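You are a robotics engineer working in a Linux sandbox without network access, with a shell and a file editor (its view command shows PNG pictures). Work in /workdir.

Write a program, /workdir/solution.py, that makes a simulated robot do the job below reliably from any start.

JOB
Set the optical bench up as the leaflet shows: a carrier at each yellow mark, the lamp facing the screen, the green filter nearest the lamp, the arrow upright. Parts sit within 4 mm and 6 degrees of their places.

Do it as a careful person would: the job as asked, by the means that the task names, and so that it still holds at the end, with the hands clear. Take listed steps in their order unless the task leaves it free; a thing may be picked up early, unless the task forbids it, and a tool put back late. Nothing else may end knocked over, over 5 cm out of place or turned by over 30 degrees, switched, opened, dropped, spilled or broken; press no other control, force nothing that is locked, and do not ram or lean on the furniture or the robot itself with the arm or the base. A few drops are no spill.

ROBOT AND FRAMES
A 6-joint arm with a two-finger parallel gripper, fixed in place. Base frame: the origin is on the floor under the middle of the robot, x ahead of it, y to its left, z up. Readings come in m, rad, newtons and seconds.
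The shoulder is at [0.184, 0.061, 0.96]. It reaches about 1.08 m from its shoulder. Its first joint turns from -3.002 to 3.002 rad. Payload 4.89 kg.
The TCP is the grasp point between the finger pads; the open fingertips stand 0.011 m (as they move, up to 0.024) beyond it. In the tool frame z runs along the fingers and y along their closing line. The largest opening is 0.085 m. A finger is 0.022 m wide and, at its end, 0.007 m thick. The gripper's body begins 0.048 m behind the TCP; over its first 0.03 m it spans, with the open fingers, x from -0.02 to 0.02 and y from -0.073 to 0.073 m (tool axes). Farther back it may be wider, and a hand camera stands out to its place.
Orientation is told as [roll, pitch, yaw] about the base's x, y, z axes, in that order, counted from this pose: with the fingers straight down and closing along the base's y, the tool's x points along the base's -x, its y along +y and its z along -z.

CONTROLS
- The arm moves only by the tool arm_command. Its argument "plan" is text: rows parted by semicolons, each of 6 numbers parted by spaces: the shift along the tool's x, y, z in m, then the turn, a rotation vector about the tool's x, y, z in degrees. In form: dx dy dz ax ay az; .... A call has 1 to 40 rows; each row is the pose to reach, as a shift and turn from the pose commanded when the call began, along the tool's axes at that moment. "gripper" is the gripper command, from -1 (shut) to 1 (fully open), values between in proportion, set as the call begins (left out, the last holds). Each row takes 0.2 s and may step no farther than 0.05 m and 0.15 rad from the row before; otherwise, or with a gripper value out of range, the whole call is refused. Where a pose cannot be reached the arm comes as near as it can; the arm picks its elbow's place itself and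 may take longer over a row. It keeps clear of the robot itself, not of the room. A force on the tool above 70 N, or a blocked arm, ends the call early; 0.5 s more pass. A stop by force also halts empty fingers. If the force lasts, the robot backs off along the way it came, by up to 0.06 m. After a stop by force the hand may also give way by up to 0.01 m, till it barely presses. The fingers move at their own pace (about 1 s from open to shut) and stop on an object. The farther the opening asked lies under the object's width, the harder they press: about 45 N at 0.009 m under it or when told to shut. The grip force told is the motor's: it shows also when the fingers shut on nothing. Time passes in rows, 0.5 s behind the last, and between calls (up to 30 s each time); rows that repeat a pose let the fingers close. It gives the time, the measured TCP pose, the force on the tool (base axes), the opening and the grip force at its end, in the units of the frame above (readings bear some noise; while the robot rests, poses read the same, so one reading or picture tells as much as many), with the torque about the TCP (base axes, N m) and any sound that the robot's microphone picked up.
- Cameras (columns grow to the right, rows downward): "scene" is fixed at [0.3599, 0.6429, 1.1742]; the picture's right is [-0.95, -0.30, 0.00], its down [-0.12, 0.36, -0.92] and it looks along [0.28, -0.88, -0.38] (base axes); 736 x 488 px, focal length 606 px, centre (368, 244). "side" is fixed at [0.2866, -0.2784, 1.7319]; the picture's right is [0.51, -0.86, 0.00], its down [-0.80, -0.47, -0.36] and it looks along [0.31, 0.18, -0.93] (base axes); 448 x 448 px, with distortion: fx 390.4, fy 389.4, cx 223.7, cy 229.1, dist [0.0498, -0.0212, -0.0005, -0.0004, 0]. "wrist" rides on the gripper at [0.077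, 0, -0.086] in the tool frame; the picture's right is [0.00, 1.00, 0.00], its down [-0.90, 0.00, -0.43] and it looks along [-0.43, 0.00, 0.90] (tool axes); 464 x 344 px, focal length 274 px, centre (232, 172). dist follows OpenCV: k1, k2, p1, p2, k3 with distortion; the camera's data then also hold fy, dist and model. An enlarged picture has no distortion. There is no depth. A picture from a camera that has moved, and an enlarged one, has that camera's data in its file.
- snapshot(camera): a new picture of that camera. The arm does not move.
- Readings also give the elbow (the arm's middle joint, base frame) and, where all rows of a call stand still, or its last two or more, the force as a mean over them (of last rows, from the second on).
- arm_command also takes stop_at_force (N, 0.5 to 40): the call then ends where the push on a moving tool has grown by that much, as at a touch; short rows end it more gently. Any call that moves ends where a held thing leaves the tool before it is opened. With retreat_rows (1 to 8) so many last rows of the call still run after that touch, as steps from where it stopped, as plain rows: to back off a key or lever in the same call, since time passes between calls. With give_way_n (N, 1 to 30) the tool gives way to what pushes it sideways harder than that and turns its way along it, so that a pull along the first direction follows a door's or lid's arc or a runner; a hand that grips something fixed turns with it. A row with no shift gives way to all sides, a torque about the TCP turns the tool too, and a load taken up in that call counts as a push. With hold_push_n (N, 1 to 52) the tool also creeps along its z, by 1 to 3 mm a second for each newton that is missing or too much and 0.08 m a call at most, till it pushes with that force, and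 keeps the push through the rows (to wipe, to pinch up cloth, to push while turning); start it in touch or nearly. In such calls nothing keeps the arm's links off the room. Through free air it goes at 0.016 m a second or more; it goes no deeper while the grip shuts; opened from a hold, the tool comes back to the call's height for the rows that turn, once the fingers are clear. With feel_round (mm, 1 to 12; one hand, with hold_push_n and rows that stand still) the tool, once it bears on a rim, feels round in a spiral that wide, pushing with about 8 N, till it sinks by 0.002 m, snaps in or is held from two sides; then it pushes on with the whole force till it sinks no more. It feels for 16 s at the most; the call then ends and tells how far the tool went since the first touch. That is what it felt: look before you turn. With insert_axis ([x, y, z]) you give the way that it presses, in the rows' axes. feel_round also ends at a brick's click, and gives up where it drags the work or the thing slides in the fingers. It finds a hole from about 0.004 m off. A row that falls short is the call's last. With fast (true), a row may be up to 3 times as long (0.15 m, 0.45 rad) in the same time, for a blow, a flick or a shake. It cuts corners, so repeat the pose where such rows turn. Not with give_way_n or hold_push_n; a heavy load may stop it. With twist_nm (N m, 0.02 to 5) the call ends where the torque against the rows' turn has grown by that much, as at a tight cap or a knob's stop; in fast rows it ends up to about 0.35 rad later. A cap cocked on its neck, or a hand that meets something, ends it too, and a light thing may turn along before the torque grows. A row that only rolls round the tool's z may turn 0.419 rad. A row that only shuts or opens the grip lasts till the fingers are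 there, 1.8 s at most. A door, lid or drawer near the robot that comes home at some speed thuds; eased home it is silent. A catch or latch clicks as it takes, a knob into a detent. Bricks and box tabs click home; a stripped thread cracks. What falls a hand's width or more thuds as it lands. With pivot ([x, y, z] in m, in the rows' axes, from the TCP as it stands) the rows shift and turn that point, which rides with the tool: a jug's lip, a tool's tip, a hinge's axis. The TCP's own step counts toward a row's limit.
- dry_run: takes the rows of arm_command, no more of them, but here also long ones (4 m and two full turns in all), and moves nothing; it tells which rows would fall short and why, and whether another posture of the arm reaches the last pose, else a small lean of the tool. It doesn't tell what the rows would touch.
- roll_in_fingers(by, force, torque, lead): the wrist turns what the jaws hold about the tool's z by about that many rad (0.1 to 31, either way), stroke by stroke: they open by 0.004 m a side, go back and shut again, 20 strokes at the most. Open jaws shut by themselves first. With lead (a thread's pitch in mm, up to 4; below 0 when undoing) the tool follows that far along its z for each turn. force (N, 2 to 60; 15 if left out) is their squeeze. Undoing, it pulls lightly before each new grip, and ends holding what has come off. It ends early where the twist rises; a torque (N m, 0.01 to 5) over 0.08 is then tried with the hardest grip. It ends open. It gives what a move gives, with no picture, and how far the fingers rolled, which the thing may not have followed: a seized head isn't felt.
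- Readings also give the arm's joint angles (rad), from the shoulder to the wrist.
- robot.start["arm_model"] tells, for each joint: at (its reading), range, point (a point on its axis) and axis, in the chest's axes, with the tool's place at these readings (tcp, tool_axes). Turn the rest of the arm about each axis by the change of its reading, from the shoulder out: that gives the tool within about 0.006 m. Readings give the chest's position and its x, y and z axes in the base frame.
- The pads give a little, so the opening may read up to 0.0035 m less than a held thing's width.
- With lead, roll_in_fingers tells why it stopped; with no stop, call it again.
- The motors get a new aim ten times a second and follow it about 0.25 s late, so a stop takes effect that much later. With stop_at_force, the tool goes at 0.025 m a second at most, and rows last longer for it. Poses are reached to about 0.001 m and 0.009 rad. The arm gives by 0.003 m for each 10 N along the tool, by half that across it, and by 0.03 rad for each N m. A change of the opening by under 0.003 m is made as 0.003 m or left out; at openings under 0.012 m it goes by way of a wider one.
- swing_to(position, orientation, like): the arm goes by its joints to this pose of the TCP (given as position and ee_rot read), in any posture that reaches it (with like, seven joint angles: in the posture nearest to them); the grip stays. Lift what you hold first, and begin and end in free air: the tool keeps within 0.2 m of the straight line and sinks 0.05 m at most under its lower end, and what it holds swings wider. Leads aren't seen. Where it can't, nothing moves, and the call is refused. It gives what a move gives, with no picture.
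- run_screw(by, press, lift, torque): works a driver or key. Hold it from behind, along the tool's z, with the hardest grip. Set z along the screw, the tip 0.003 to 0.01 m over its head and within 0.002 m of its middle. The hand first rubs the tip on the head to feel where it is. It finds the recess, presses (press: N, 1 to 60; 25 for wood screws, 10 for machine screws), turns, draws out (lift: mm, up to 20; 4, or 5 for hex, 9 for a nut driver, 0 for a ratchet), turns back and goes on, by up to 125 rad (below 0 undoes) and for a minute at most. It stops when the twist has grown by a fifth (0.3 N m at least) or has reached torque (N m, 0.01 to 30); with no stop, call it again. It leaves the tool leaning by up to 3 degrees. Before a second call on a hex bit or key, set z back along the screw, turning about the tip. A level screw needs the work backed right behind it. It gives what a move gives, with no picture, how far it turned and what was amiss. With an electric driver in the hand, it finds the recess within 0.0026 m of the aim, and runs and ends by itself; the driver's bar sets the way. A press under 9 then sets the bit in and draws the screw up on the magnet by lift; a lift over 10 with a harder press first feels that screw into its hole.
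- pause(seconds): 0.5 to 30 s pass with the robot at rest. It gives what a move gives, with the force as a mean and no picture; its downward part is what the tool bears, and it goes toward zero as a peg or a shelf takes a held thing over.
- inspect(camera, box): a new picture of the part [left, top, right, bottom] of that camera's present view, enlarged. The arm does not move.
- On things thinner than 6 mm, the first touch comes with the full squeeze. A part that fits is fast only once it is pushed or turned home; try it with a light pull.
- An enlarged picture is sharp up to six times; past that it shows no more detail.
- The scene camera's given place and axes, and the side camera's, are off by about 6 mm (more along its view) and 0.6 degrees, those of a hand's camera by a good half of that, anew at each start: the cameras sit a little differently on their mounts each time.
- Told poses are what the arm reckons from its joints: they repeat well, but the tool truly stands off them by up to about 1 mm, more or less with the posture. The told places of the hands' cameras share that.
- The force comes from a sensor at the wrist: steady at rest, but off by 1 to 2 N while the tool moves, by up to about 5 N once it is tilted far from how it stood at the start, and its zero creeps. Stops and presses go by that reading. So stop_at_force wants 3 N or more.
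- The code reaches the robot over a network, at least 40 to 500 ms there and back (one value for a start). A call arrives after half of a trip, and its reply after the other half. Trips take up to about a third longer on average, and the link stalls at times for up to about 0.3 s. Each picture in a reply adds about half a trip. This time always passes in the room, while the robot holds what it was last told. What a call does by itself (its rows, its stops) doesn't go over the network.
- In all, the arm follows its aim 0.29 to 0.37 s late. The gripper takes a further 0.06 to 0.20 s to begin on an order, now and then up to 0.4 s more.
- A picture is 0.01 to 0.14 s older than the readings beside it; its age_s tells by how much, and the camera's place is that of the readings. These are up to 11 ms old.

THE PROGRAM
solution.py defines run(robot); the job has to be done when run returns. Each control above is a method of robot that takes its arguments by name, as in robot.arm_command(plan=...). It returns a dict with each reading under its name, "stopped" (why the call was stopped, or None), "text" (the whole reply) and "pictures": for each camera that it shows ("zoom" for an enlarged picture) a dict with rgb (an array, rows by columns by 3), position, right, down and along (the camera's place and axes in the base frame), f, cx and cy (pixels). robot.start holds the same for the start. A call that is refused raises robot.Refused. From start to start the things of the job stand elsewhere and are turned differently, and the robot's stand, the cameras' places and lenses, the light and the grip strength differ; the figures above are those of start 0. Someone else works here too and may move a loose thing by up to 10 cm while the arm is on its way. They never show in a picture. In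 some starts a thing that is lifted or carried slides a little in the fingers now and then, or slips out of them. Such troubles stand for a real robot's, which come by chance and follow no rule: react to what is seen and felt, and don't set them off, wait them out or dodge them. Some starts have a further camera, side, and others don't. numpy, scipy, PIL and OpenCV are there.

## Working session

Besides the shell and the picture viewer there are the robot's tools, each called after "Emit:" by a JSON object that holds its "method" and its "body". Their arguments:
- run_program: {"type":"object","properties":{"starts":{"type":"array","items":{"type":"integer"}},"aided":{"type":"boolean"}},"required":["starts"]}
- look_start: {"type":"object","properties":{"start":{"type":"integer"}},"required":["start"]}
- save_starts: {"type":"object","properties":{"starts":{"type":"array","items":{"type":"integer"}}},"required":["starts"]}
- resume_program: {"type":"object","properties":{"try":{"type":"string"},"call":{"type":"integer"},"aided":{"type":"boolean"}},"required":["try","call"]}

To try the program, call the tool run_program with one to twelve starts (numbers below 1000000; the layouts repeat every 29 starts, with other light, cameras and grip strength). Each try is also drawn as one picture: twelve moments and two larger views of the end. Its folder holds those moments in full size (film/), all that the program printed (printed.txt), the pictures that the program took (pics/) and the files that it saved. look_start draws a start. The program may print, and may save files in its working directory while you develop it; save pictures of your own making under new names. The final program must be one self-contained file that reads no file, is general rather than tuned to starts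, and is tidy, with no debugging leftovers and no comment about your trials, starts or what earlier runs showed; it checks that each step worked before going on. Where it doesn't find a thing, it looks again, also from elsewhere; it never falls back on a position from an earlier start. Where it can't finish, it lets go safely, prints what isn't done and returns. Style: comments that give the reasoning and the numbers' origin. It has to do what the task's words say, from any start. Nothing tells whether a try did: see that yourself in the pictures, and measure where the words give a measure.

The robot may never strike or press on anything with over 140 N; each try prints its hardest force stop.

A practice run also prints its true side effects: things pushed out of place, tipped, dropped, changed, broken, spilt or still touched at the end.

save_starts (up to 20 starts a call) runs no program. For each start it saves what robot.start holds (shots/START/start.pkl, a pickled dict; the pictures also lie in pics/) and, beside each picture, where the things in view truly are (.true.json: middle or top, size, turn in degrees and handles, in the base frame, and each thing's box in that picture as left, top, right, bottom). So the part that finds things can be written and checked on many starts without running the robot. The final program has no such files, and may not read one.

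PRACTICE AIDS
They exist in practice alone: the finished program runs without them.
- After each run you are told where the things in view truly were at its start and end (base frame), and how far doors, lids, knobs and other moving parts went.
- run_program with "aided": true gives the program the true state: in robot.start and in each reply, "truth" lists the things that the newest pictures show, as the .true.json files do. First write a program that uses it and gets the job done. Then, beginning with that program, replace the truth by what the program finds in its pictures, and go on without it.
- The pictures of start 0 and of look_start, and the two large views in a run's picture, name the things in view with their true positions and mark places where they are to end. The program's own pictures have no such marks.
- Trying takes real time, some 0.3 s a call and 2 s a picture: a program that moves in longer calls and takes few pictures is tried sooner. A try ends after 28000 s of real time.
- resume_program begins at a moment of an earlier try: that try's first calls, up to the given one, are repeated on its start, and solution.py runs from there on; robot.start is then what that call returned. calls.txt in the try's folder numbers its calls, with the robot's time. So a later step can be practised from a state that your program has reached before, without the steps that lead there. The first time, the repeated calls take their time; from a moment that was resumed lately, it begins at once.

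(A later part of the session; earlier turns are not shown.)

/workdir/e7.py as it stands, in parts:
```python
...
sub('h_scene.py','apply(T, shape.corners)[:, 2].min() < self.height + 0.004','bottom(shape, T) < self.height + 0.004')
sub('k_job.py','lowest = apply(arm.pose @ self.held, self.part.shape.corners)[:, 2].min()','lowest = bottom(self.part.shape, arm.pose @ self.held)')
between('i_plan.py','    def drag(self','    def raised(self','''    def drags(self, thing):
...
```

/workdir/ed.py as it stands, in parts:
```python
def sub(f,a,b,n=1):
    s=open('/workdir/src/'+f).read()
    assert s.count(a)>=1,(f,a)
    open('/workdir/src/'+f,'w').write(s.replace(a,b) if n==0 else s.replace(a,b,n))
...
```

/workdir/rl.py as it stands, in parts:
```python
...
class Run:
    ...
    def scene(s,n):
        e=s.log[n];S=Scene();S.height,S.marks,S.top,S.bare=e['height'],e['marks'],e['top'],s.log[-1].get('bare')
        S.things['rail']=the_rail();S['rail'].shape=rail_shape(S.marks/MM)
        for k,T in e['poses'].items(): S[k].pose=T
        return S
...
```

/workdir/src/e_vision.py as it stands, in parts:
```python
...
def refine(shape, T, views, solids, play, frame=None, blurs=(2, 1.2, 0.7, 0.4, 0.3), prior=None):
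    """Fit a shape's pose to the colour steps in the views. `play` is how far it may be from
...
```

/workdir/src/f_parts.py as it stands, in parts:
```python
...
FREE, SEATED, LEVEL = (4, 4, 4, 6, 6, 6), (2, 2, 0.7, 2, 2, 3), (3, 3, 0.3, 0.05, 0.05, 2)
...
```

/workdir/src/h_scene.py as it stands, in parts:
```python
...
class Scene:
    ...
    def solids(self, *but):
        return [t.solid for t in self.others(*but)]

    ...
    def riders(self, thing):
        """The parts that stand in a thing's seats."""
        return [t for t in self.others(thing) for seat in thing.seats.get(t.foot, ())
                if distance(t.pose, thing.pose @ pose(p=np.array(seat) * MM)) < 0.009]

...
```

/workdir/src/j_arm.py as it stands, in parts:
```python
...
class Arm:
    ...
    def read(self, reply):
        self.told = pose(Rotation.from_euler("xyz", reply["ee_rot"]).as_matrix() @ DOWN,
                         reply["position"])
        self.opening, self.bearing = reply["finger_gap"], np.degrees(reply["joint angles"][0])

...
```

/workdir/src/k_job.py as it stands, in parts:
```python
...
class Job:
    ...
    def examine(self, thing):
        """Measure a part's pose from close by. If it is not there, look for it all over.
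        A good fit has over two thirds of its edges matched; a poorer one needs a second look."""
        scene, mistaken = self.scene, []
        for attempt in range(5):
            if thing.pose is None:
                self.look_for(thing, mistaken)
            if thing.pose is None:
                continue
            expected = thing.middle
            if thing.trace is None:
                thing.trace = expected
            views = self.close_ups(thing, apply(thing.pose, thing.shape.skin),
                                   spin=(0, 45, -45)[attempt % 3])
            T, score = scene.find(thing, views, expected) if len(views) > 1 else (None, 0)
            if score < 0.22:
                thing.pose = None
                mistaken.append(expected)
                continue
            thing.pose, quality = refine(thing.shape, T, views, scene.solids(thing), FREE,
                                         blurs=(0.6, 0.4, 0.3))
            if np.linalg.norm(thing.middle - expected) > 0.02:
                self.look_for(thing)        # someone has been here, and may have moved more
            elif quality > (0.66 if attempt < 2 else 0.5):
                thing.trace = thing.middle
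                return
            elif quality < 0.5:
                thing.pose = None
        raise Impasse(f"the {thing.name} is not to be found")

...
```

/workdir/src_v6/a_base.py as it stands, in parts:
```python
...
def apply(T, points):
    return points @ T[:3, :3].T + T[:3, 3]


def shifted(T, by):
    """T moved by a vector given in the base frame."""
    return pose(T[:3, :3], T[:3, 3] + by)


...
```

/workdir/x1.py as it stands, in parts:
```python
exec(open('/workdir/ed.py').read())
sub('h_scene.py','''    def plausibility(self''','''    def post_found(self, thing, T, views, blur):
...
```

```bash
cd /workdir && cat src/h_scene.py
```

```text
# ---------------------------------------------------------------- what stands where

# The part of the room that the arm can reach, ahead of the robot.
REACH_X, REACH_Y = (0.25, 1.15), (-0.85, 0.65)
RAIL_X = np.arange(-360, 360, 0.5)      # mm along the rail, to well beyond its ends


class Scene:
    """The table and the things on it, as far as they have been seen."""

    def __init__(self):
        self.things = kit()
        self.rng = np.random.default_rng(0)
        self.height = self.top = self.bare = self.marks = None

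    def __getitem__(self, name):
        return self.things[name]

    def others(self, *but):
        return [t for t in self.things.values() if t.pose is not None and t not in but]

    def solids(self, *but):
        return [t.solid for t in self.others(*but)]

    def find_table(self, views, height=None):
        """The table's height is that at which the views agree best on what is table top;
        its outline is the hull of the large patches of that colour."""
        def shares(height, step):
            cells = grid(np.arange(*REACH_X, step), np.arange(*REACH_Y, step), [height])[:, :, 0]
            share, count = vote(views, cells.reshape(-1, 3), "table")
            return cells, share.reshape(cells.shape[:2]), count.reshape(cells.shape[:2])

        def discord(height):
            _, share, count = shares(height, 6 * MM)
            return np.sum(share * (1 - share) * (count > 1)) / (np.sum(share * (count > 1)) + 1)

        if height is None:
            height = min(np.arange(0.56, 0.92, 0.02), key=discord)
            height = min(height + np.arange(-15, 16, 3) * MM, key=discord)
        cells, share, _ = shares(height, 5 * MM)
        labels, _ = ndimage.label(ndimage.binary_opening(share > 0.7, iterations=3))
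        sizes = np.bincount(labels.ravel())
        patches = (labels > 0) & (sizes[labels] > 0.05 * sizes[1:].max())
        self.height, self.top = height, ConvexHull(cells[patches][:, :2]).equations
        room = ndimage.distance_transform_edt(patches) * 5 * MM
        self.bare = cells[::4, ::4][room[::4, ::4] > 0.04]

    def off_table(self, points):
        """How far points lie outside the table's outline."""
        return (points[..., :2] @ self.top[:, :2].T + self.top[:, 2]).max(-1)

    def find_rail(self, views):
        """The rail is where five yellow patches, each the size of a mark, lie on a line."""
        step = 2 * MM
        cells = grid(np.arange(*REACH_X, step), np.arange(*REACH_Y, step), [self.height + 0.018])
        share, _ = vote(views, cells.reshape(-1, 3), "yellow")
        labels, n = ndimage.label(share.reshape(cells.shape[:2]) > 0.4)
        patches = [cells[labels == k + 1][:, 0] for k in range(n)]
        spots = np.array([p.mean(0) for p in patches if 500 < len(p) * (step / MM)**2 < 1800])
        guesses = []
        for a, b in itertools.permutations(spots, 2):
            along = unit(b - a)
            row = spots[np.linalg.norm(np.cross(spots - a, along), axis=1) < 6 * MM]
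            places = np.sort((row - a) @ along)
            if len(row) == 5 and np.ptp(places) < min(0.47, np.linalg.norm(b - a) + MM):
                R = np.column_stack([along, np.cross(Z, along), Z])
                # The scale lies 29 mm beside the ridge, with all marks within the ridge's ends.
                guesses += [(pose(R, a + R @ [x, 0.029, -0.018]), (places - x) / MM)
                            for x in np.arange(places[-1] - 0.235, places[0] + 0.235, 3 * MM)]
        if not guesses:
            return False
        plain = the_rail().shape
        sketches = [Sketch(view, spots.mean(0), []) for view in views]
        scores = likeness(plain, np.array([T[:3, :3] for T, _ in guesses]),
                          np.array([apply(T, plain.middle) for T, _ in guesses]), sketches, 2.5)
        T, marks = guesses[scores.argmax()]
        rail = self.things.setdefault("rail", the_rail())
        rail.shape = rail_shape(marks)
        rail.pose, _ = refine(rail.shape, T, views, [], (8, 8, 15, 0.1, 0.1, 1),
                              blurs=(8, 6, 5, 4, 3, 2))
        # Its long edges say nothing of where it ends: there the dark feet stick out beside
        # the plate, and the table begins.
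        feet = self.along_rail(views, (34, 38, 42), 10, "dark")
        table = self.along_rail(views, (-30, -15, 0, 15), 14, "table")

        def endings(middle):
            out = np.abs(RAIL_X - middle)
            return ((feet - table)[(out > 222) & (out < 248)].mean()
                    + (table - feet)[(out > 258) & (out < 284)].mean())

        rail.pose = rail.pose @ pose(p=max(np.arange(-70, 70), key=endings) * MM * X)
        if not self.read_marks(views):
            return False
        rail.pose, _ = refine(rail.shape, rail.pose, views, [], (8, 8, 8, 0.1, 0.1, 1),
                              blurs=(4, 3, 2, 1.5))
        return True

    def along_rail(self, views, ys, z, colour):
        """How much of a colour shows at each RAIL_X, on a strip given in the rail's frame."""
        strip = apply(self["rail"].pose, grid(RAIL_X, ys, [z]).reshape(-1, 3) * MM)
        return vote(views, strip, colour)[0].reshape(len(RAIL_X), -1).mean(1)

    def read_marks(self, views):
        """Measure the middles of the yellow marks along the rail."""
        yellow = self.along_rail(views, np.arange(-40, -17, 2), 18, "yellow") > 0.3
        labels, n = ndimage.label(ndimage.binary_closing(yellow, iterations=8) & (abs(RAIL_X) < 250))
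        runs = [RAIL_X[labels == k + 1] for k in range(n)]
        marks = [run.mean() for run in runs if np.ptp(run) > 25]
        if len(marks) == 5:
            self.marks = np.array(marks) * MM
            self["rail"].shape = rail_shape(marks)
        return len(marks) == 5

    def patches(self, thing, views, around, reach):
        """Clouds of points in the air that the views show in the thing's colour and that no
        other thing accounts for; all over the table, or within reach of a point."""
        step, others = 6 * MM, self.others(thing)
        spans = [REACH_X, REACH_Y] if around is None else around[:2, None] + [-reach, reach]
        cells = grid(*(np.arange(*span, step) for span in spans),
                     self.height + np.arange(2, 170 if thing.pinches else 40, 8) * MM)
        points = cells.reshape(-1, 3)
        hiders = [t.solid for t in others if t.pinches and around is not None]
        share, count = vote(views, points, thing.colour, hiders)
        k = np.flatnonzero((share > 0.6) & (count >= min(2, len(views))))
        k = k[self.off_table(points[k]) < 0.01]
        # The floor beyond the table may have any colour: it takes a view against the table.
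        k = k[np.any([(vote([view], points[k], thing.colour)[0] > 0) & (self.off_table(
            view.onto(view.project(points[k])[0], self.height)) < 0) for view in views], 0)]
        for other in others:
            alike = other.shape.skin[np.isin(other.shape.colours, thing.alike)]
            if len(alike) and len(k):
                local = apply(inv(other.pose), points[k])
                k = k[(KDTree(alike).query(local)[0] > 8 * MM) & (other.shape.gap(local) > 0)]
        mask = np.zeros(len(points), bool)
        mask[k] = True
        labels, _ = ndimage.label(mask.reshape(cells.shape[:3]), np.ones((3, 3, 3)))
        sizes = np.bincount(labels.ravel())[1:]
        return [cells[labels == k + 1] for k in np.argsort(-sizes)[:10] if sizes[k] >= 5]

    def guesses(self, thing, clouds, at_rest, n):
        """For each cloud, n orientations and middles that put the thing's colour into it: at
        rest on the table, or else in any orientation and at any height."""
        shape, rng = thing.shape, self.rng
        painted = shape.skin[(shape.colours == thing.colour) & (shape.skin[:, 2] < 0.09)]
        anchor, corners = painted.mean(0) - shape.middle, shape.corners - shape.middle
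        for cloud in clouds:
            lying = Rotation.from_euler("z", rng.random((n, 1)) * 2 * np.pi).as_matrix()
            lying = lying @ rng.choice(thing.rests, n)
            if not at_rest:
                R = Rotation.random(n, rng).as_matrix()
                R[::5] = lying[::5]         # it may lie squarely on another thing
                some = (rng.choice(painted, n) - shape.middle)[..., None]
                middle = rng.choice(cloud, n) - (R @ some)[..., 0]
                middle[:, 2] = np.maximum(middle[:, 2], self.height - (R[:, 2] @ corners.T).min(1))
                yield R, middle
                continue
            R = lying
            heights = self.height - (R[:, 2] @ corners.T).min(1) + R[:, 2] @ anchor
            # A cloud is drawn out towards the cameras, so only its slice at that height counts.
            near = np.exp(-0.5 * ((heights[:, None] - cloud[::3, 2]) / 0.008)**2) + 1e-12
            centres = near @ cloud[::3] / near.sum(1, keepdims=True)
            some = cloud[::3][(near * rng.random(near.shape)).argmax(1)]
            places = centres + (some - centres) * rng.random((n, 1))**2
            yield R, np.c_[places[:, :2], heights] - R @ anchor

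    def seats(self, thing):
        """The poses in which a part could stand in a hole or slot of another thing."""
        return [holder.pose @ pose(turn(Z, yaw), np.array(seat) * MM)
                for holder in self.others(thing) for seat in holder.seats.get(thing.foot, ())
                for yaw in ((0, 90, 180, 270)[:4 // len(thing.twins)] if thing.foot == "post" else (0,))]

    def riders(self, thing):
        """The parts that stand in a thing's seats."""
        return [t for t in self.others(thing) for seat in thing.seats.get(t.foot, ())
                if distance(t.pose, thing.pose @ pose(p=np.array(seat) * MM)) < 0.009]

    def post_found(self, thing, T, views, blur):
        """How much of a part's post the views show in this pose: 1 for two long edges in three
        views. Nothing else tells how a round part is rolled."""
        matches = [Matches(view, thing.shape, T, self.solids(thing), 2.5 * blur) for view in views]
        return sum(m.misses(T, blur)[1] @ (m.sure * (m.points[:, 2] < 0.04)) for m in matches) / 160

    def plausibility(self, thing, T, views, showing):
        """From 1 down to 0 for a pose that shows less than the share `showing`, since a few
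        edges match too easily; and halved if it rests on nothing, or sinks into something."""
        shape = thing.shape
        points = apply(T, shape.probes[::len(shape.probes) // 40])
        shown = 1 - np.mean([hidden(points, v.camera[:3, 3], self.solids(thing)) for v in views])
        # A round part may stay at any roll.
        flat = (thing.rests[:, 2] @ T[2, :3]).max() > 0.97 or shape.round.any() and abs(T[2, 1]) < 0.1
        lowest = bottom(shape, T) - self.height
        borne = (flat and lowest < 4 * MM
                 or any(separation(shape, T, t.shape, t.pose) < 3 * MM for t in self.others(thing)))
        # A slide may also stand in its slot cocked, or on its side.
        seated = any(distance(T, seat) < 8 * MM or thing.foot == "plate"
                     and abs(T[:3, 1] @ seat[:3, 1]) > 0.98
                     and np.linalg.norm(apply(T - seat, shape.middle)) < 0.016
                     for seat in self.seats(thing))
        sunk = (thing.pinches and not seated
                and (lowest < -4 * MM or self.overlap(thing, T, 3 * MM) > 0.02))
        if shape.round.any() and not seated:
            shown = min(shown, showing * (0.7 + 0.6 * self.post_found(thing, T, views, 0.5 * MM)))
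        return min(1, shown / showing) * (1 if borne and not sunk else 0.5)

    def find(self, thing, views, around=None, but_not=(), reach=0.075):
        """Search the views for a thing, all over the table or within reach of a point, `but_not`
        near some points. Returns its likeliest pose and a score; true finds score 0.25 to 0.9."""
        shape, solids = thing.shape, self.solids(thing)
        near = np.array([0.7, 0, self.height]) if around is None else around
        showing = 0.25 if len(views) <= 3 else 0.45     # close-ups are sharp enough to tell by less

        def covers(eye):
            """Nearer parts may hide this one, and what others show of its colour is no evidence."""
            depth = np.inf if around is None else np.linalg.norm(around - eye)
            return [([p for p in t.shape.pieces if p.colour in thing.alike or t.pinches
                      and np.linalg.norm(apply(t.pose, p.middle) - eye) < depth], t.pose)
                    for t in self.others(thing)]

        sketches = [Sketch(view, near, covers(view.camera[:3, 3])) for view in views]

        def rate(poses, blur):
            return likeness(shape, np.array([T[:3, :3] for T in poses]),
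                            np.array([apply(T, shape.middle) for T in poses]), sketches, blur)

        def allowed(point):
            return all(np.linalg.norm(point - other) > 0.035 for other in but_not)

        def judged(T, play, favour):
            if thing.upended is not None and T[2, 2] < -0.1:
                T = T @ thing.upended
            T, quality = refine(shape, T, views, solids, play, blurs=(2, 1.3, 0.8, 0.5))
            favour *= self.plausibility(thing, T, views, showing)
            favour *= allowed(apply(T, shape.middle))
            # Bare steel mirrors what is round it, so a wrong colour says little against it.
            return T, favour * quality * np.sqrt(rate([T], 1)[0] + 0.12 * (thing.colour == "bare"))

        # A seat hides some of a part's colour, and is where it most likely is.
        seats = [T for T in self.seats(thing) if self.is_vacant(thing, T)
                 and (around is None or np.linalg.norm(apply(T, shape.middle) - around) < reach)]
        found = [(None, 0) if thing.pose is None else judged(thing.pose, thing.play, 1.1)]
        if seats:
            found += [judged(seats[k], SEATED, 1.3) for k in np.argsort(-rate(seats, 2))[:3]]
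        clouds = self.patches(thing, views, around, reach) if max(s for _, s in found) < 0.45 else []
        clouds = [cloud for cloud in clouds if allowed(cloud.mean(0))]
        bred = []
        for at_rest in (True, False)[:bool(clouds) * (1 + bool(thing.pinches))]:
            n = 1000 if at_rest else 2000 if around is None else 40000 // len(clouds)
            R, middle = map(np.vstack, zip(*bred, *self.guesses(thing, clouds, at_rest, n)))
            bred.append(search(shape, R, middle, sketches, self.height, at_rest, self.rng))
            poses = [pose(R, middle - R @ shape.middle) for R, middle in zip(*bred[-1])]
            found += [judged(T, thing.play, 1 if at_rest else 0.75 if around is None else 0.9)
                      for T in poses if self.overlap(thing, T) < 0.35]
        best = max(found, key=lambda fit: fit[1])
        # A lookalike that wins is likely to lie truer, which gives its own lookalikes a chance.
        for _ in range(2 if best[0] is not None and thing.lookalikes else 0):
            poses = best[0] @ np.array(thing.lookalikes)
            scores = (np.array([self.post_found(thing, T, views, 1.5 * MM) for T in poses])
                      if shape.round.any() else rate(poses, 1.5))
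            other = max((judged(poses[k], thing.play, 1)
                         for k in distinct(poses[:, :3, :3], poses[:, :3, 3], scores, 4, 1, 12)),
                        key=lambda fit: fit[1])
            if other[1] <= best[1]:
                break
            best = other
        return best

    def confirms(self, thing, views):
        """Whether the views still show a thing's edges at its pose."""
        play = (1, 1, 1, 1, 1, 1) if thing.pinches else LEVEL
        return refine(thing.shape, thing.pose, views, self.solids(thing), play, blurs=(1.5, 1))[1] > 0.3

    def overlap(self, thing, T, depth=0):
        """The largest share of a thing's skin that lies over `depth` inside another thing."""
        points = apply(T, thing.shape.skin[::5])
        return max(np.mean(t.shape.gap(apply(inv(t.pose), points)) < -depth)
                   for t in self.others(thing))

    def is_vacant(self, thing, T):
        return all(np.linalg.norm(t.middle - apply(T, thing.shape.middle)) > 0.014
                   for t in self.others(thing) if t.pinches)

    def locate(self, thing, views, but_not=()):
        """Search the whole table for a thing, and harder round its trace: what falls may come
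        to lie anyhow. The search is one of chance, and what never gets a closer look is given
        more rounds of it."""
        thing.pose = None
        for _ in range(1 if thing.pinches else 4):
            thing.pose, score = self.find(thing, views, but_not=but_not)
            if score > 0.36:
                break
        if thing.trace is not None and score < 0.5:
            far = thing.pose
            if far is not None and np.linalg.norm(thing.middle - thing.trace) > 0.15:
                thing.pose = None
            near, likelier = self.find(thing, views, thing.trace, but_not, reach=0.15)
            thing.pose, score = max((far, score), (near, 1.3 * likelier), key=lambda fit: fit[1])
        if score < 0.15:
            thing.pose = None

    def take_stock(self, views, but_not=None):
        """Check each thing against an overview, and search for those that have gone.
        `but_not` gives for some things the points near which they are known not to be."""
        if not self.confirms(self["rail"], views):
            self.find_rail(views)
        known = self.others(self["rail"])
        gone = {t for t in known if not self.confirms(t, views)}
        # A holder whose parts have gone may have been shoved lengthwise, which hardly shows.
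        for thing in gone | {t for t in known if not t.pinches and gone & set(self.riders(t))}:
            thing.pose = None
        for thing in self.things.values():
            if thing.pose is None:
                self.locate(thing, views, (but_not or {}).get(thing, ()))

    def in_jaws(self, part, grip, expected, view):
        """A held part's pose in a view, how well it fits, and whether the part has slid from
        where it is expected. Between flat pads it can only slide, and turn about the closing
        line; a round part may roll as well."""
        shape, solids = part.shape, self.solids(part)
        jaws = pose(view.tool[:3, :3], apply(expected, grip.point))
        stayed = refine(shape, expected, [view], solids, (0.4, 0.4, 0.4, 0.4, 0.5, 0.5), jaws,
                        blurs=(0.8, 0.5, 0.35, 0.25))
        shifts = np.arange(-16, 17, 2) * MM
        slips = grid(shifts, [0], shifts, [0], np.radians(np.arange(-30, 31, 3)), [0]).reshape(-1, 6)
        turns = jaws[:3, :3] @ Rotation.from_rotvec(slips[:, 3:]).as_matrix() @ jaws[:3, :3].T
        R = turns @ expected[:3, :3]
        middle = apply(jaws, slips[:, :3]) + turns @ (apply(expected, shape.middle) - jaws[:3, 3])
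        sketch = Sketch(view, jaws[:3, 3], [])
        edge, edges, _, area = sketch.tally(shape, R, middle, 1.5)
        # Shiny parts lose their colour from so near, so edges alone also pick some guesses.
        by_edges = edge / (edges + 0.2) * np.minimum(1, 3 * area)
        best = {k for scores in (by_edges, likeness(shape, R, middle, [sketch], 1.5))
                for k in distinct(R, middle, scores, 4, 0.004, 7)}
        seeds = [expected] + [pose(R[k], middle[k] - R[k] @ shape.middle) for k in best]
        if shape.round.any():
            seeds += [expected @ roll for roll in part.lookalikes[:2] + part.lookalikes[-2:]]

        def shown(T):
            return view.edges(shape, T, solids)[4].sum() + 1

        def merit(fit):
            """The farther a slide, the more evidence it takes; and so it does if far fewer
            edges would show after it, since a few match too easily."""
            T, quality = fit
            moved = np.linalg.norm(apply(T, grip.point) - jaws[:3, 3])
            return (quality * min(1, shown(T) / (0.75 * shown(expected)))
                    - 0.015 - 2 * moved - 0.001 * angle(T, expected))

        other = max((refine(shape, seed, [view], solids, (2, 0.6, 2, 2, 3, 2), jaws,
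                            blurs=(2, 1.3, 0.8, 0.5, 0.35, 0.25)) for seed in seeds), key=merit)
        return (*other, True) if merit(other) > stayed[1] else (*stayed, False)
```

```bash
cd /workdir && cat src/z_debug.py; cat mk.sh; cat x3.py; cat res.py
```

```text
# DEBUG LAYER
DROPS = []
RESUME = False
import pickle, time, traceback, os
np.set_printoptions(precision=2, suppress=True, linewidth=200)
_log = []; _J = [None]; _n = [0]; _t = [0]; _c0 = time.process_time()
_f = open('log.txt', 'w'); _print = print
def _p(*a): _print('%6.1f|%4.0f' % (_t[0], time.process_time() - _c0), *a, file=_f, flush=True)
def print(*a): _print(*a, file=_f, flush=True); _print('%.0f' % _t[0], *a)
def _fmt(T): return '%s %s' % ((T[:3, 3] * 1000).round(1), np.degrees(rotvec(T[:3, :3])).round(1))
def _wrap(cls, name, after=None, before=None):
    f = getattr(cls, name)
    def g(self, *a, **k):
        if before: before(self, *a, **k)
        r = f(self, *a, **k)
        if after: after(self, r, *a, **k)
        return r
    setattr(cls, name, g)
def _read(s, r, reply):
    _t[0] = reply['t']; s.last = reply
    if reply.get('stopped') or 'out of reach' in reply['text']:
        _p('   STOP', (reply['stopped'] or '').replace('the force on the tool changed by as much as was asked; the commanded pose now lies on the row\'s line, as far along as the tool got', 'F'), reply['contact_force'], [l for l in reply['text'].split('\n') if 'reach' in l or 'sound' in l or 'heard' in l])
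    else:
        x = [l for l in reply['text'].split('\n') if 'sound' in l or 'heard' in l]
        if x: _p('   SOUND', x)
_wrap(Arm, 'read', _read)
def _view(s, v, pic):
    v.n = _n[0]; _n[0] += 1
    sc = _J[0].scene if _J[0] else None
    if _n[0] > (900 if DROPS else 520): raise SystemError('too many pictures')
    _log.append(dict(n=v.n, t=_t[0], pic={k: (x if k != 'rgb' else cv2.imencode('.png', x)[1]) for k, x in pic.items()}, opening=s.opening, mount=s.optics.mount.copy(), tint=s.optics.tint,
                     poses={n: t.pose for n, t in sc.things.items()} if sc else {}, height=sc and sc.height, marks=sc and sc.marks, top=sc and sc.top, bare=None, fits=[]))
_wrap(Arm, 'view', _view)
_refine = refine; _quiet = [0]
def refine(shape, T, views, solids, play, *a, **k):
    U, q = _refine(shape, T, views, solids, play, *a, **k)
    if not _quiet[0] and _J[0] and views:
        name = min((t for t in _J[0].scene.things.values() if t.shape is shape), key=lambda t: 9 if t.pose is None else distance(t.pose, U)).name
        _log[views[-1].n]['fits'].append((name, U, q))
        _p('   fit', name, 'v%d' % views[-1].n, 'q %.2f' % q, 'd', ((apply(U, shape.middle) - apply(T, shape.middle)) * 1000).round(1), np.degrees(rotvec(U[:3, :3] @ T[:3, :3].T)).round(1))
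    return U, q
def _q(n):
    def f(*a, **k): _quiet[0] += n
    return f
def _found(s, r, thing, views, around=None, but_not=(), reach=0):
    _quiet[0] -= 1
    _p('  find', thing.name, 'v%d' % views[-1].n, '%.2f' % r[1], None if r[0] is None else (apply(r[0], thing.shape.middle).round(4).tolist(), round(float(np.degrees(np.arccos(min(1, r[0][2, 2])))))))
_wrap(Scene, 'find', _found, _q(1))
_conf = Scene.confirms
def _confirms(s, thing, views):
    _quiet[0] += 1; r = _conf(s, thing, views); _quiet[0] -= 1
    if not r: _p('  gone', thing.name)
    return r
Scene.confirms = _confirms
def _mv(s, r, thing, goals):
    if r is None: _p('  NO PLAN'); return
    c, g, r0, goal, r1 = r
    _p('  plan %.1f' % c, 'rank %.1f w %.0f' % (g.rank, g.width * 1000), 'lean %.0f %.0f' % (lean(thing.pose @ g.tool), lean(goal @ g.tool)), 'room', r0, r1, 'direct +%.0f' % (1000 * (goal[2, 3] - goals[0][2, 3])) if any(goal is T for T in goals) else 'VIA ' + _fmt(goal))
_wrap(Planner, 'next_move', _mv)
_wrap(Planner, 'drag', lambda s, r, t: _p('  DRAG', r and (_fmt(r[0]), (r[1] * 1000).round(0))))
_wrap(Job, 'fit', before=lambda s, p: _p('==', p.name))
_wrap(Arm, 'jaws', lambda s, r, o: _p('   jaws %.1f -> %.1f %.0fN' % (o * 1000, s.opening * 1000, s.last['finger_force']), s.last['contact_force']))
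_wrap(Arm, 'settle', lambda s, r, g, *a: _p('   settle', _fmt(inv(g) @ s.pose)))
def _inj(s, r, part, grip, e, v):
    _quiet[0] -= 1; _log[v.n]['fits'].append((part.name, r[0], r[1]))
    _p('   held v%d q %.2f' % (v.n, r[1]), _fmt(inv(v.tool) @ r[0] @ grip.tool @ pose(p=(0, 0, 0))), 'SLID %.1f %.1f' % (np.linalg.norm(apply(r[0], grip.point) - apply(e, grip.point)) * 1000, angle(r[0], e)) if r[2] else '')
_wrap(Scene, 'in_jaws', _inj, _q(1))
def _ins(s, r, seat, base=None, spare=0): _p('   in, short %.1f' % ((inv(seat()) @ s.arm.pose @ s.held)[2, 3] * 1000), s.arm.last['contact_force'])
_wrap(Job, 'insert', _ins)
def _mis(s, r, part):
    T = min(s.goals(part), key=lambda T: angle(T, part.pose))
    if r < 3: _p('  mis %.2f' % r, _fmt(inv(T) @ part.pose))
_wrap(Job, 'misplacement', _mis)
_wrap(Job, 'get_bearings', lambda s, r: _p('mount', (untwist(s.arm.optics.mount) * 1000).round(1), 'marks', s.scene.marks * 1000, 'h %.4f' % s.scene.height))
_travel = Job.travel; _drops = set(); _rng = [None]
def _trav(s, goal, opening=None):
    if s.part and s.part.name in _drops:
        _drops.remove(s.part.name)
        path = s.planner.route(s.arm.pose, goal, s.arm.opening, (s.part, s.held))
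        if path:
            k = int(_rng[0].integers(len(path)))
            if k: s.arm.follow(path[:k])
            _p('DROP', s.part.name, k, len(path), _fmt(s.arm.pose @ s.held))
            s.arm.follow(path[k:k + 3], min(0.085, s.grip.width + 0.012)); s.arm.follow([s.arm.aim] * 3); s.doubts = True
            raise Trouble('the arm was stopped on its way')
    return _travel(s, goal, opening)
Job.travel = _trav
def _resume(robot):
    import json
    d, n, code = json.load(open('/workdir/resume.json'))
    log = pickle.load(open('/workdir/runs/%s/log.pkl' % d, 'rb')); e = log[n]
    class Proxy: pass
    p = Proxy(); pic = dict(log[0]['pic']); pic['rgb'] = cv2.imdecode(pic['rgb'], 1)
    p.start = dict(log[-1]['start'], pictures={'wrist': pic})
    j = Job(p); _J[0] = j; j.arm.robot = robot; S = j.scene
    j.arm.read(robot.pause(seconds=0.5)); j.arm.aim = j.arm.pose
    j.arm.optics.mount, j.arm.optics.tint = e['mount'], e['tint']
    S.height, S.marks, S.top, S.bare = e['height'], e['marks'], e['top'], log[-1]['bare']
    S.things['rail'] = the_rail(); S['rail'].shape = rail_shape(S.marks / MM)
    for k, T in e['poses'].items(): S[k].pose = T
    return j, code, p.start
def run(robot):
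    if RESUME: j, code, start = _resume(robot)
    else:
        _rng[0] = r = np.random.default_rng(int(robot.start['pictures']['wrist']['rgb'].sum()))
        for group, n in DROPS: _drops.update(r.choice(group, n, replace=False))
        j = Job(robot); _J[0] = j; code = 'j.run()'; start = robot.start
    try: exec(code, dict(globals(), j=j, S=j.scene, arm=j.arm, robot=robot))
    except Exception: print(traceback.format_exc()[-900:])
    _log[-1].update(end={n: t.pose for n, t in j.scene.things.items()}, bare=j.scene.bare, start={k: v for k, v in start.items() if k != 'pictures'})
    pickle.dump(_log, open('log.pkl', 'wb'))
    import resource
    _p('END'); _print('END', _n[0], 'pics', int(time.process_time() - _c0), 'cpu', resource.getrusage(0).ru_maxrss // 1000, 'MB')
#!/bin/bash
# mk.sh [final|drops]
cd /workdir
if [ "$1" = final ]; then cat src/[a-w]_*.py > solution.py; else cat src/[a-w]_*.py src/z_debug.py > solution.py; fi
if [ "$1" = drops ]; then sed -i "s/^DROPS = \[\]/DROPS = $(cat drops.txt)/" solution.py; fi
if [ "$1" = resume ]; then sed -i "s/^RESUME = False/RESUME = True/" solution.py; fi
python3 -m py_compile solution.py && wc -l solution.py
c=S['carrier 5'];d=-unit(S['rail'].pose[:3,0]*[1,1,0])
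z=unit(d*0.5-Z*0.866);best=None
for s in (1,-1):
    y=s*np.cross(Z,d);R=np.column_stack([np.cross(y,z),y,z])
    tip=c.pose[:3,3]+0.026*Z-0.035*d
    T=pose(R,tip-fingertip(0)*z);g=j.planner.clearance(T,0)
    _p('clear',g)
    if best is None or g>best[0]: best=g,T
T=best[1]
j.travel(backed(T,0.06),0);arm.slide_to(T,0.005,5)
arm.slide_to(shifted(T,0.027*d),0.001,12)
arm.slide_to(T,0.005);arm.slide_to(backed(T,0.06),0.005)
j.get_bearings=lambda:None
j.run()
# res.py run view code-file  -> writes resume.json, prints the call number
import sys,json
d,n=sys.argv[1],int(sys.argv[2]);code=open(sys.argv[3]).read() if sys.argv[3].endswith('.py') else sys.argv[3]
json.dump([d,n,code],open('/workdir/resume.json','w'))
calls=[l.split() for l in open(f'/workdir/runs/{d}/calls.txt')]
print('call',[c for c in calls if c[-1]=='inspect'][n-1])
```

```bash
cd /workdir && cp -r src src_v7 && cat > /tmp/e.py <<'EOF'
exec(open('/workdir/ed.py').read())
sub('h_scene.py','''    def post_found(self''','''    def update(self, thing, T):
        """Give a thing the pose in which it is seen now. Its riders have gone along with it."""
        shift = apply(T, thing.shape.middle) - thing.middle
        for rider in self.riders(thing):
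            self.update(rider, shifted(rider.pose, shift))
        thing.pose = T

    def post_found(self''')
sub('k_job.py','''            thing.pose, quality = refine(thing.shape, T, views, scene.solids(thing), FREE,
                                         blurs=(0.6, 0.4, 0.3))
''','''            T, quality = refine(thing.shape, T, views, scene.solids(thing), FREE,
                                blurs=(0.6, 0.4, 0.3))
            scene.update(thing, T)
''')
EOF
python3 /tmp/e.py && ./mk.sh resume
```

```text
2425 solution.py
```

Emit:
{"method": "resume_program", "body": {"try": "019_start595", "call": 578}}

```text
start 595: the program ran to its end; ended at 2068 s after 308 calls; force stops 0; side effects: none; picture: runs/024_start595/film.png
truly, at the start (base frame, m): bench rail middle [0.651, -0.162, 0.757], turned -89.0 degrees; rail carrier middle [0.53, -0.207, 0.762], turned 25.0 degrees; rail carrier middle [0.539, -0.278, 0.762], turned -119.0 degrees; rail carrier middle [0.473, -0.397, 0.762], turned -38.0 degrees; rail carrier middle [0.52, -0.466, 0.762], turned 49.0 degrees; rail carrier middle [0.666, -0.499, 0.762], turned -107.0 degrees; single frame middle [0.755, 0.102, 0.784], turned -90.0 degrees; bench lamp middle [0.823, -0.02, 0.758], turned 19.0 degrees; mounted lens middle [0.755, -0.08, 0.791], turned -90.0 degrees; wide frame middle [0.478, 0.135, 0.784], turned -84.0 degrees; double frame middle [0.483, -0.105, 0.754], turned 110.0 degrees; arrow target middle [0.833, -0.184, 0.771], turned -101.0 degrees; picture screen middle [0.814, -0.277, 0.773], turned -101.0 degrees; aperture plate middle [0.796, -0.37, 0.771], turned -101.0 degrees; colour filter middle [0.781, -0.449, 0.771], turned -101.0 degrees
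truly, at the end (base frame, m): bench rail middle [0.651, -0.162, 0.757], turned -89.0 degrees; rail carrier middle [0.652, 0.038, 0.784], turned -89.0 degrees; rail carrier middle [0.653, -0.043, 0.784], turned -89.0 degrees; rail carrier middle [0.654, -0.122, 0.784], turned -89.0 degrees; rail carrier middle [0.655, -0.193, 0.784], turned 91.0 degrees; rail carrier middle [0.657, -0.343, 0.784], turned -89.0 degrees; single frame middle [0.654, -0.122, 0.823], turned -179.0 degrees; bench lamp middle [0.652, 0.036, 0.828], turned 1.0 degrees; mounted lens middle [0.655, -0.193, 0.83], turned -179.0 degrees; wide frame middle [0.657, -0.343, 0.823], turned -179.0 degrees; double frame middle [0.653, -0.043, 0.823], turned -179.0 degrees; arrow target middle [0.654, -0.051, 0.852], turned -179.0 degrees; picture screen middle [0.657, -0.343, 0.854], turned -179.0 degrees; aperture plate middle [0.655, -0.121, 0.852], turned -179.0 degrees; colour filter middle [0.654, -0.033, 0.852], turned -179.0 degrees; plate holder middle [0.807, -0.316, 0.748], turned -101.0 degrees
END 135 pics 115 cpu 181 MB
```

```bash
cd /workdir && grep -v "   fit\|   held\|settle" runs/024_start595/log.txt | sed -n 1,200p
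```

```text
1333.1|   1 clear 0.00964258307705488
1333.1|   1 clear 0.00964258307705488
1335.7|   1    jaws 0.0 -> 0.0 32N [1.2, 0.3, 1.3]
1356.7|   1 == carrier 1
1369.3|   3   find carrier 1 v3 0.65 ([0.6528, 0.0361, 0.7847], 0)
1369.3|   3   mis 0.18 [0.2 0.4 0.6] [0.  0.1 0.1]
1369.3|   3 == carrier 2
1380.9|   4   find carrier 2 v6 0.58 ([0.6538, -0.0445, 0.785], 0)
1380.9|   4   mis 0.33 [0.8 0.2 1.1] [ 0.1 -0.1 -0.1]
1380.9|   4 == carrier 3
1392.0|   6   find carrier 3 v9 0.63 ([0.6548, -0.1234, 0.7849], 0)
1392.0|   6   mis 0.28 [-0.4 -0.   1. ] [-0.2 -0.1 -0.5]
1392.0|   6 == carrier 4
1405.0|   7   find carrier 4 v12 0.69 ([0.6563, -0.1942, 0.7844], 0)
1405.0|   7   mis 0.21 [0.4 0.5 0.5] [-0.2 -0.3  0.1]
1405.0|   7 == carrier 5
1421.0|   9   find carrier 5 v15 0.66 ([0.6578, -0.3316, 0.7848], 0)
1430.2|  10   find screen v18 0.63 ([0.6586, -0.3319, 0.8549], 0)
1452.1|  18    jaws 71.2 -> 80.0 32N [2.1, -0.3, 2.2]
1472.5|  20    STOP stopped in row 16: F [1.1, -3.9, 2.6] []
1473.8|  20    jaws 85.0 -> 85.3 0N [1.2, -4.0, 1.8]
1493.9|  21   find carrier 5 v25 0.68 ([0.6578, -0.3319, 0.7847], 0)
1504.4|  23   find wide frame v28 0.85 ([0.6581, -0.3321, 0.8237], 0)
1524.5|  39    jaws 24.5 -> 24.4 0N [0.2, -2.8, 0.0]
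1535.8|  39    jaws -0.5 -> 8.4 41N [2.4, -0.9, 2.8]
1551.7|  42    STOP stopped in row 15: F [0.1, 1.1, -1.6] []
1553.2|  42    jaws 24.5 -> 24.4 0N [-0.1, 1.5, -1.9]
1566.9|  43   find carrier 5 v35 0.83 ([0.6575, -0.3319, 0.7848], 0)
1566.9|  44   plan 0.7 rank 0.6 w 22 lean 0 0 room 0.008 0.008 direct +0
1571.0|  44    jaws 38.0 -> 37.6 0N [0.7, 0.2, -0.4]
1580.0|  44    jaws 13.0 -> 22.1 36N [1.1, 0.7, 0.8]
1594.3|  47    STOP stopped in row 15: F [1.5, 0.1, 1.6] []
1594.3|  47    in, short 0.4 [1.5, 0.1, 1.6]
1595.8|  47    jaws 38.0 -> 38.4 0N [1.3, 0.3, 1.0]
1607.8|  48   find carrier 5 v43 0.78 ([0.658, -0.3439, 0.7849], 1)
1607.8|  48   mis 0.29 [-0.1  0.2  1.1] [-0.  -0.6  0.3]
1607.8|  48 == lamp
1622.2|  52   find lamp v46 0.90 ([0.6529, 0.0344, 0.8282], 1)
1622.2|  53   mis 0.30 [ 1.8  0.1 -0.4] [-0.7 -1.7  0.1]
1622.2|  53 == double frame
1634.6|  54   find double frame v49 0.65 ([0.654, -0.0439, 0.8236], 0)
1634.6|  54   mis 0.24 [ 0.2  0.6 -0.7] [ 0.1  0.1 -0.1]
1634.6|  54 == single frame
1646.7|  56   find single frame v52 0.75 ([0.6549, -0.1232, 0.8238], 0)
1646.7|  56   mis 0.10 [ 0.1  0.3 -0.3] [0.1 0.1 0.2]
1646.7|  56 == lens
1659.3|  60   find lens v55 0.73 ([0.6562, -0.1945, 0.8311], 0)
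1659.3|  60   mis 0.09 [ 0.2 -0.4  0. ] [-0.  -0.3  0. ]
1659.3|  60 == wide frame
1675.2|  60   find wide frame v58 0.82 ([0.5498, -0.5492, 0.7468], 90)
1675.2|  60 == carrier 5
1685.2|  61   find carrier 5 v61 0.82 ([0.6579, -0.344, 0.7847], 0)
1685.2|  61   mis 0.24 [-0.   0.2  0.9] [ 0.1 -0.4  0.1]
1685.2|  76   plan 8.5 rank 3.9 w 8 lean 45 45 room 0.008 0.008 direct +0
1703.8|  77    jaws 24.5 -> 24.4 0N [0.7, 0.0, -0.3]
1714.4|  77    jaws -0.5 -> 8.4 40N [-0.1, 1.4, -2.0]
1737.8|  80    in, short -0.3 [2.6, -0.8, 5.6]
1739.3|  80    jaws 24.5 -> 24.4 0N [1.8, -0.4, 3.4]
1753.1|  81   find wide frame v69 0.85 ([0.6582, -0.3443, 0.8235], 0)
1753.1|  81   mis 0.13 [-0.2 -0.4 -0.3] [-0. -0. -0.]
1753.1|  81 == filter
1764.2|  82   find filter v72 0.55 ([0.6543, -0.0346, 0.8529], 0)
1764.2|  82   mis 0.12 [0.4 0.2 0.2] [ 0.1 -0.1  0.2]
1764.2|  82 == arrow
1775.3|  83   find arrow v75 0.46 ([0.6546, -0.0527, 0.8522], 0)
1775.3|  83   mis 0.22 [ 0.7  0.9 -0.3] [ 0.6 -0.2  0.1]
1775.3|  83 == aperture
1785.5|  84   find aperture v78 0.45 ([0.6556, -0.1229, 0.8526], 0)
1785.5|  84   mis 0.20 [ 0.7 -0.  -0.3] [-0.7 -0.1  0.1]
1785.5|  84 == screen
1799.8|  85   find screen v81 0.76 ([0.6108, 0.2903, 0.742], 90)
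1799.8|  85 == wide frame
1814.5|  86   find wide frame v84 0.85 ([0.6582, -0.3444, 0.8236], 0)
1814.5|  87   mis 0.14 [-0.2 -0.4 -0.3] [-0.1 -0.1  0. ]
1814.5|  88   plan 7.3 rank 2.4 w 80 lean 52 37 room 0.008 0.008 direct +0
1832.6|  88    jaws 85.0 -> 84.8 0N [1.8, -4.5, 2.1]
1834.5|  88    STOP stopped in row 5: F [1.5, -4.8, 2.9] []
1836.0|  88    jaws 71.2 -> 80.0 32N [2.7, -4.3, 4.8]
1872.2|  90    STOP stopped in row 25: F [2.2, -0.3, 3.3] []
1872.2|  90    in, short 0.2 [2.2, -0.3, 3.3]
1873.8|  90    jaws 85.0 -> 85.3 0N [2.4, -0.3, 2.6]
1887.3|  91   find screen v92 0.62 ([0.6581, -0.3446, 0.8546], 0)
1887.3|  91   mis 0.20 [ 0.  -0.7  0.2] [0.1 0.  0.1]
1887.3|  91 == carrier 1
1898.2|  92   find carrier 1 v95 0.65 ([0.6527, 0.0362, 0.7849], 0)
1898.2|  92   mis 0.25 [0.1 0.3 0.9] [-0.1 -0.1  0.1]
1898.2|  92 == carrier 2
1909.7|  94   find carrier 2 v98 0.56 ([0.6539, -0.0444, 0.7851], 0)
1909.7|  94   mis 0.33 [0.6 0.4 1. ] [-0.1  0.3  0.2]
1909.7|  94 == carrier 3
1922.0|  95   find carrier 3 v101 0.61 ([0.6548, -0.1234, 0.7849], 0)
1922.0|  95   mis 0.30 [-0.5  0.2  1.1] [ 0.1 -0.1 -0.1]
1922.0|  95 == carrier 4
1934.9|  97   find carrier 4 v104 0.67 ([0.6562, -0.1941, 0.7846], 0)
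1934.9|  97   mis 0.22 [0.2 0.6 0.6] [-0.  -0.1  0. ]
1934.9|  97 == carrier 5
1949.1|  98   find carrier 5 v107 0.78 ([0.6579, -0.3442, 0.7848], 0)
1949.1|  98   mis 0.27 [-0.1  0.3  1.1] [ 0.3  0.4 -0.1]
1949.1|  98 == lamp
1964.6| 104   find lamp v110 0.89 ([0.653, 0.0344, 0.8281], 1)
1964.6| 104   mis 0.35 [-1.8  0.1 -0.8] [-0.9  1.3  0.2]
1964.6| 104 == double frame
1977.6| 105   find double frame v113 0.67 ([0.654, -0.044, 0.8236], 0)
1977.6| 105   mis 0.17 [ 0.1  0.4 -0.6] [ 0.1  0.  -0.1]
1977.6| 105 == single frame
1989.4| 106   find single frame v116 0.73 ([0.655, -0.1231, 0.8238], 0)
1989.4| 106   mis 0.13 [ 0.4  0.3 -0.3] [ 0.1 -0.1  0.2]
1989.4| 106 == lens
2001.3| 110   find lens v119 0.71 ([0.6563, -0.1945, 0.8309], 0)
2001.3| 110   mis 0.12 [ 0.2 -0.4 -0.3] [-0.  -0.2  0.1]
2001.3| 110 == wide frame
2018.7| 111   find wide frame v122 0.59 ([0.6583, -0.3443, 0.8238], 0)
2018.7| 111   mis 0.10 [ 0.4 -0.1 -0.1] [ 0.1 -0.   0.2]
2018.7| 111 == filter
2031.1| 112   find filter v125 0.54 ([0.6545, -0.0346, 0.8528], 0)
2031.1| 112   mis 0.15 [0.5 0.3 0. ] [ 0.1 -0.   0.2]
2031.1| 112 == arrow
2041.9| 113   find arrow v128 0.46 ([0.6548, -0.0525, 0.8524], 0)
2041.9| 113   mis 0.30 [ 0.8  1.4 -0.2] [ 0.8 -0.2  0.1]
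2041.9| 113 == aperture
2052.6| 114   find aperture v131 0.59 ([0.6555, -0.123, 0.8527], 0)
2052.6| 115   mis 0.15 [ 0.5 -0.1 -0.2] [-0.5  0.  -0. ]
2052.6| 115 == screen
2064.5| 116   find screen v134 0.61 ([0.6581, -0.3446, 0.8547], 0)
2064.5| 116   mis 0.12 [-0.1  0.5 -0.3] [ 0.7  0.  -0. ]
2068.3| 116 END
```

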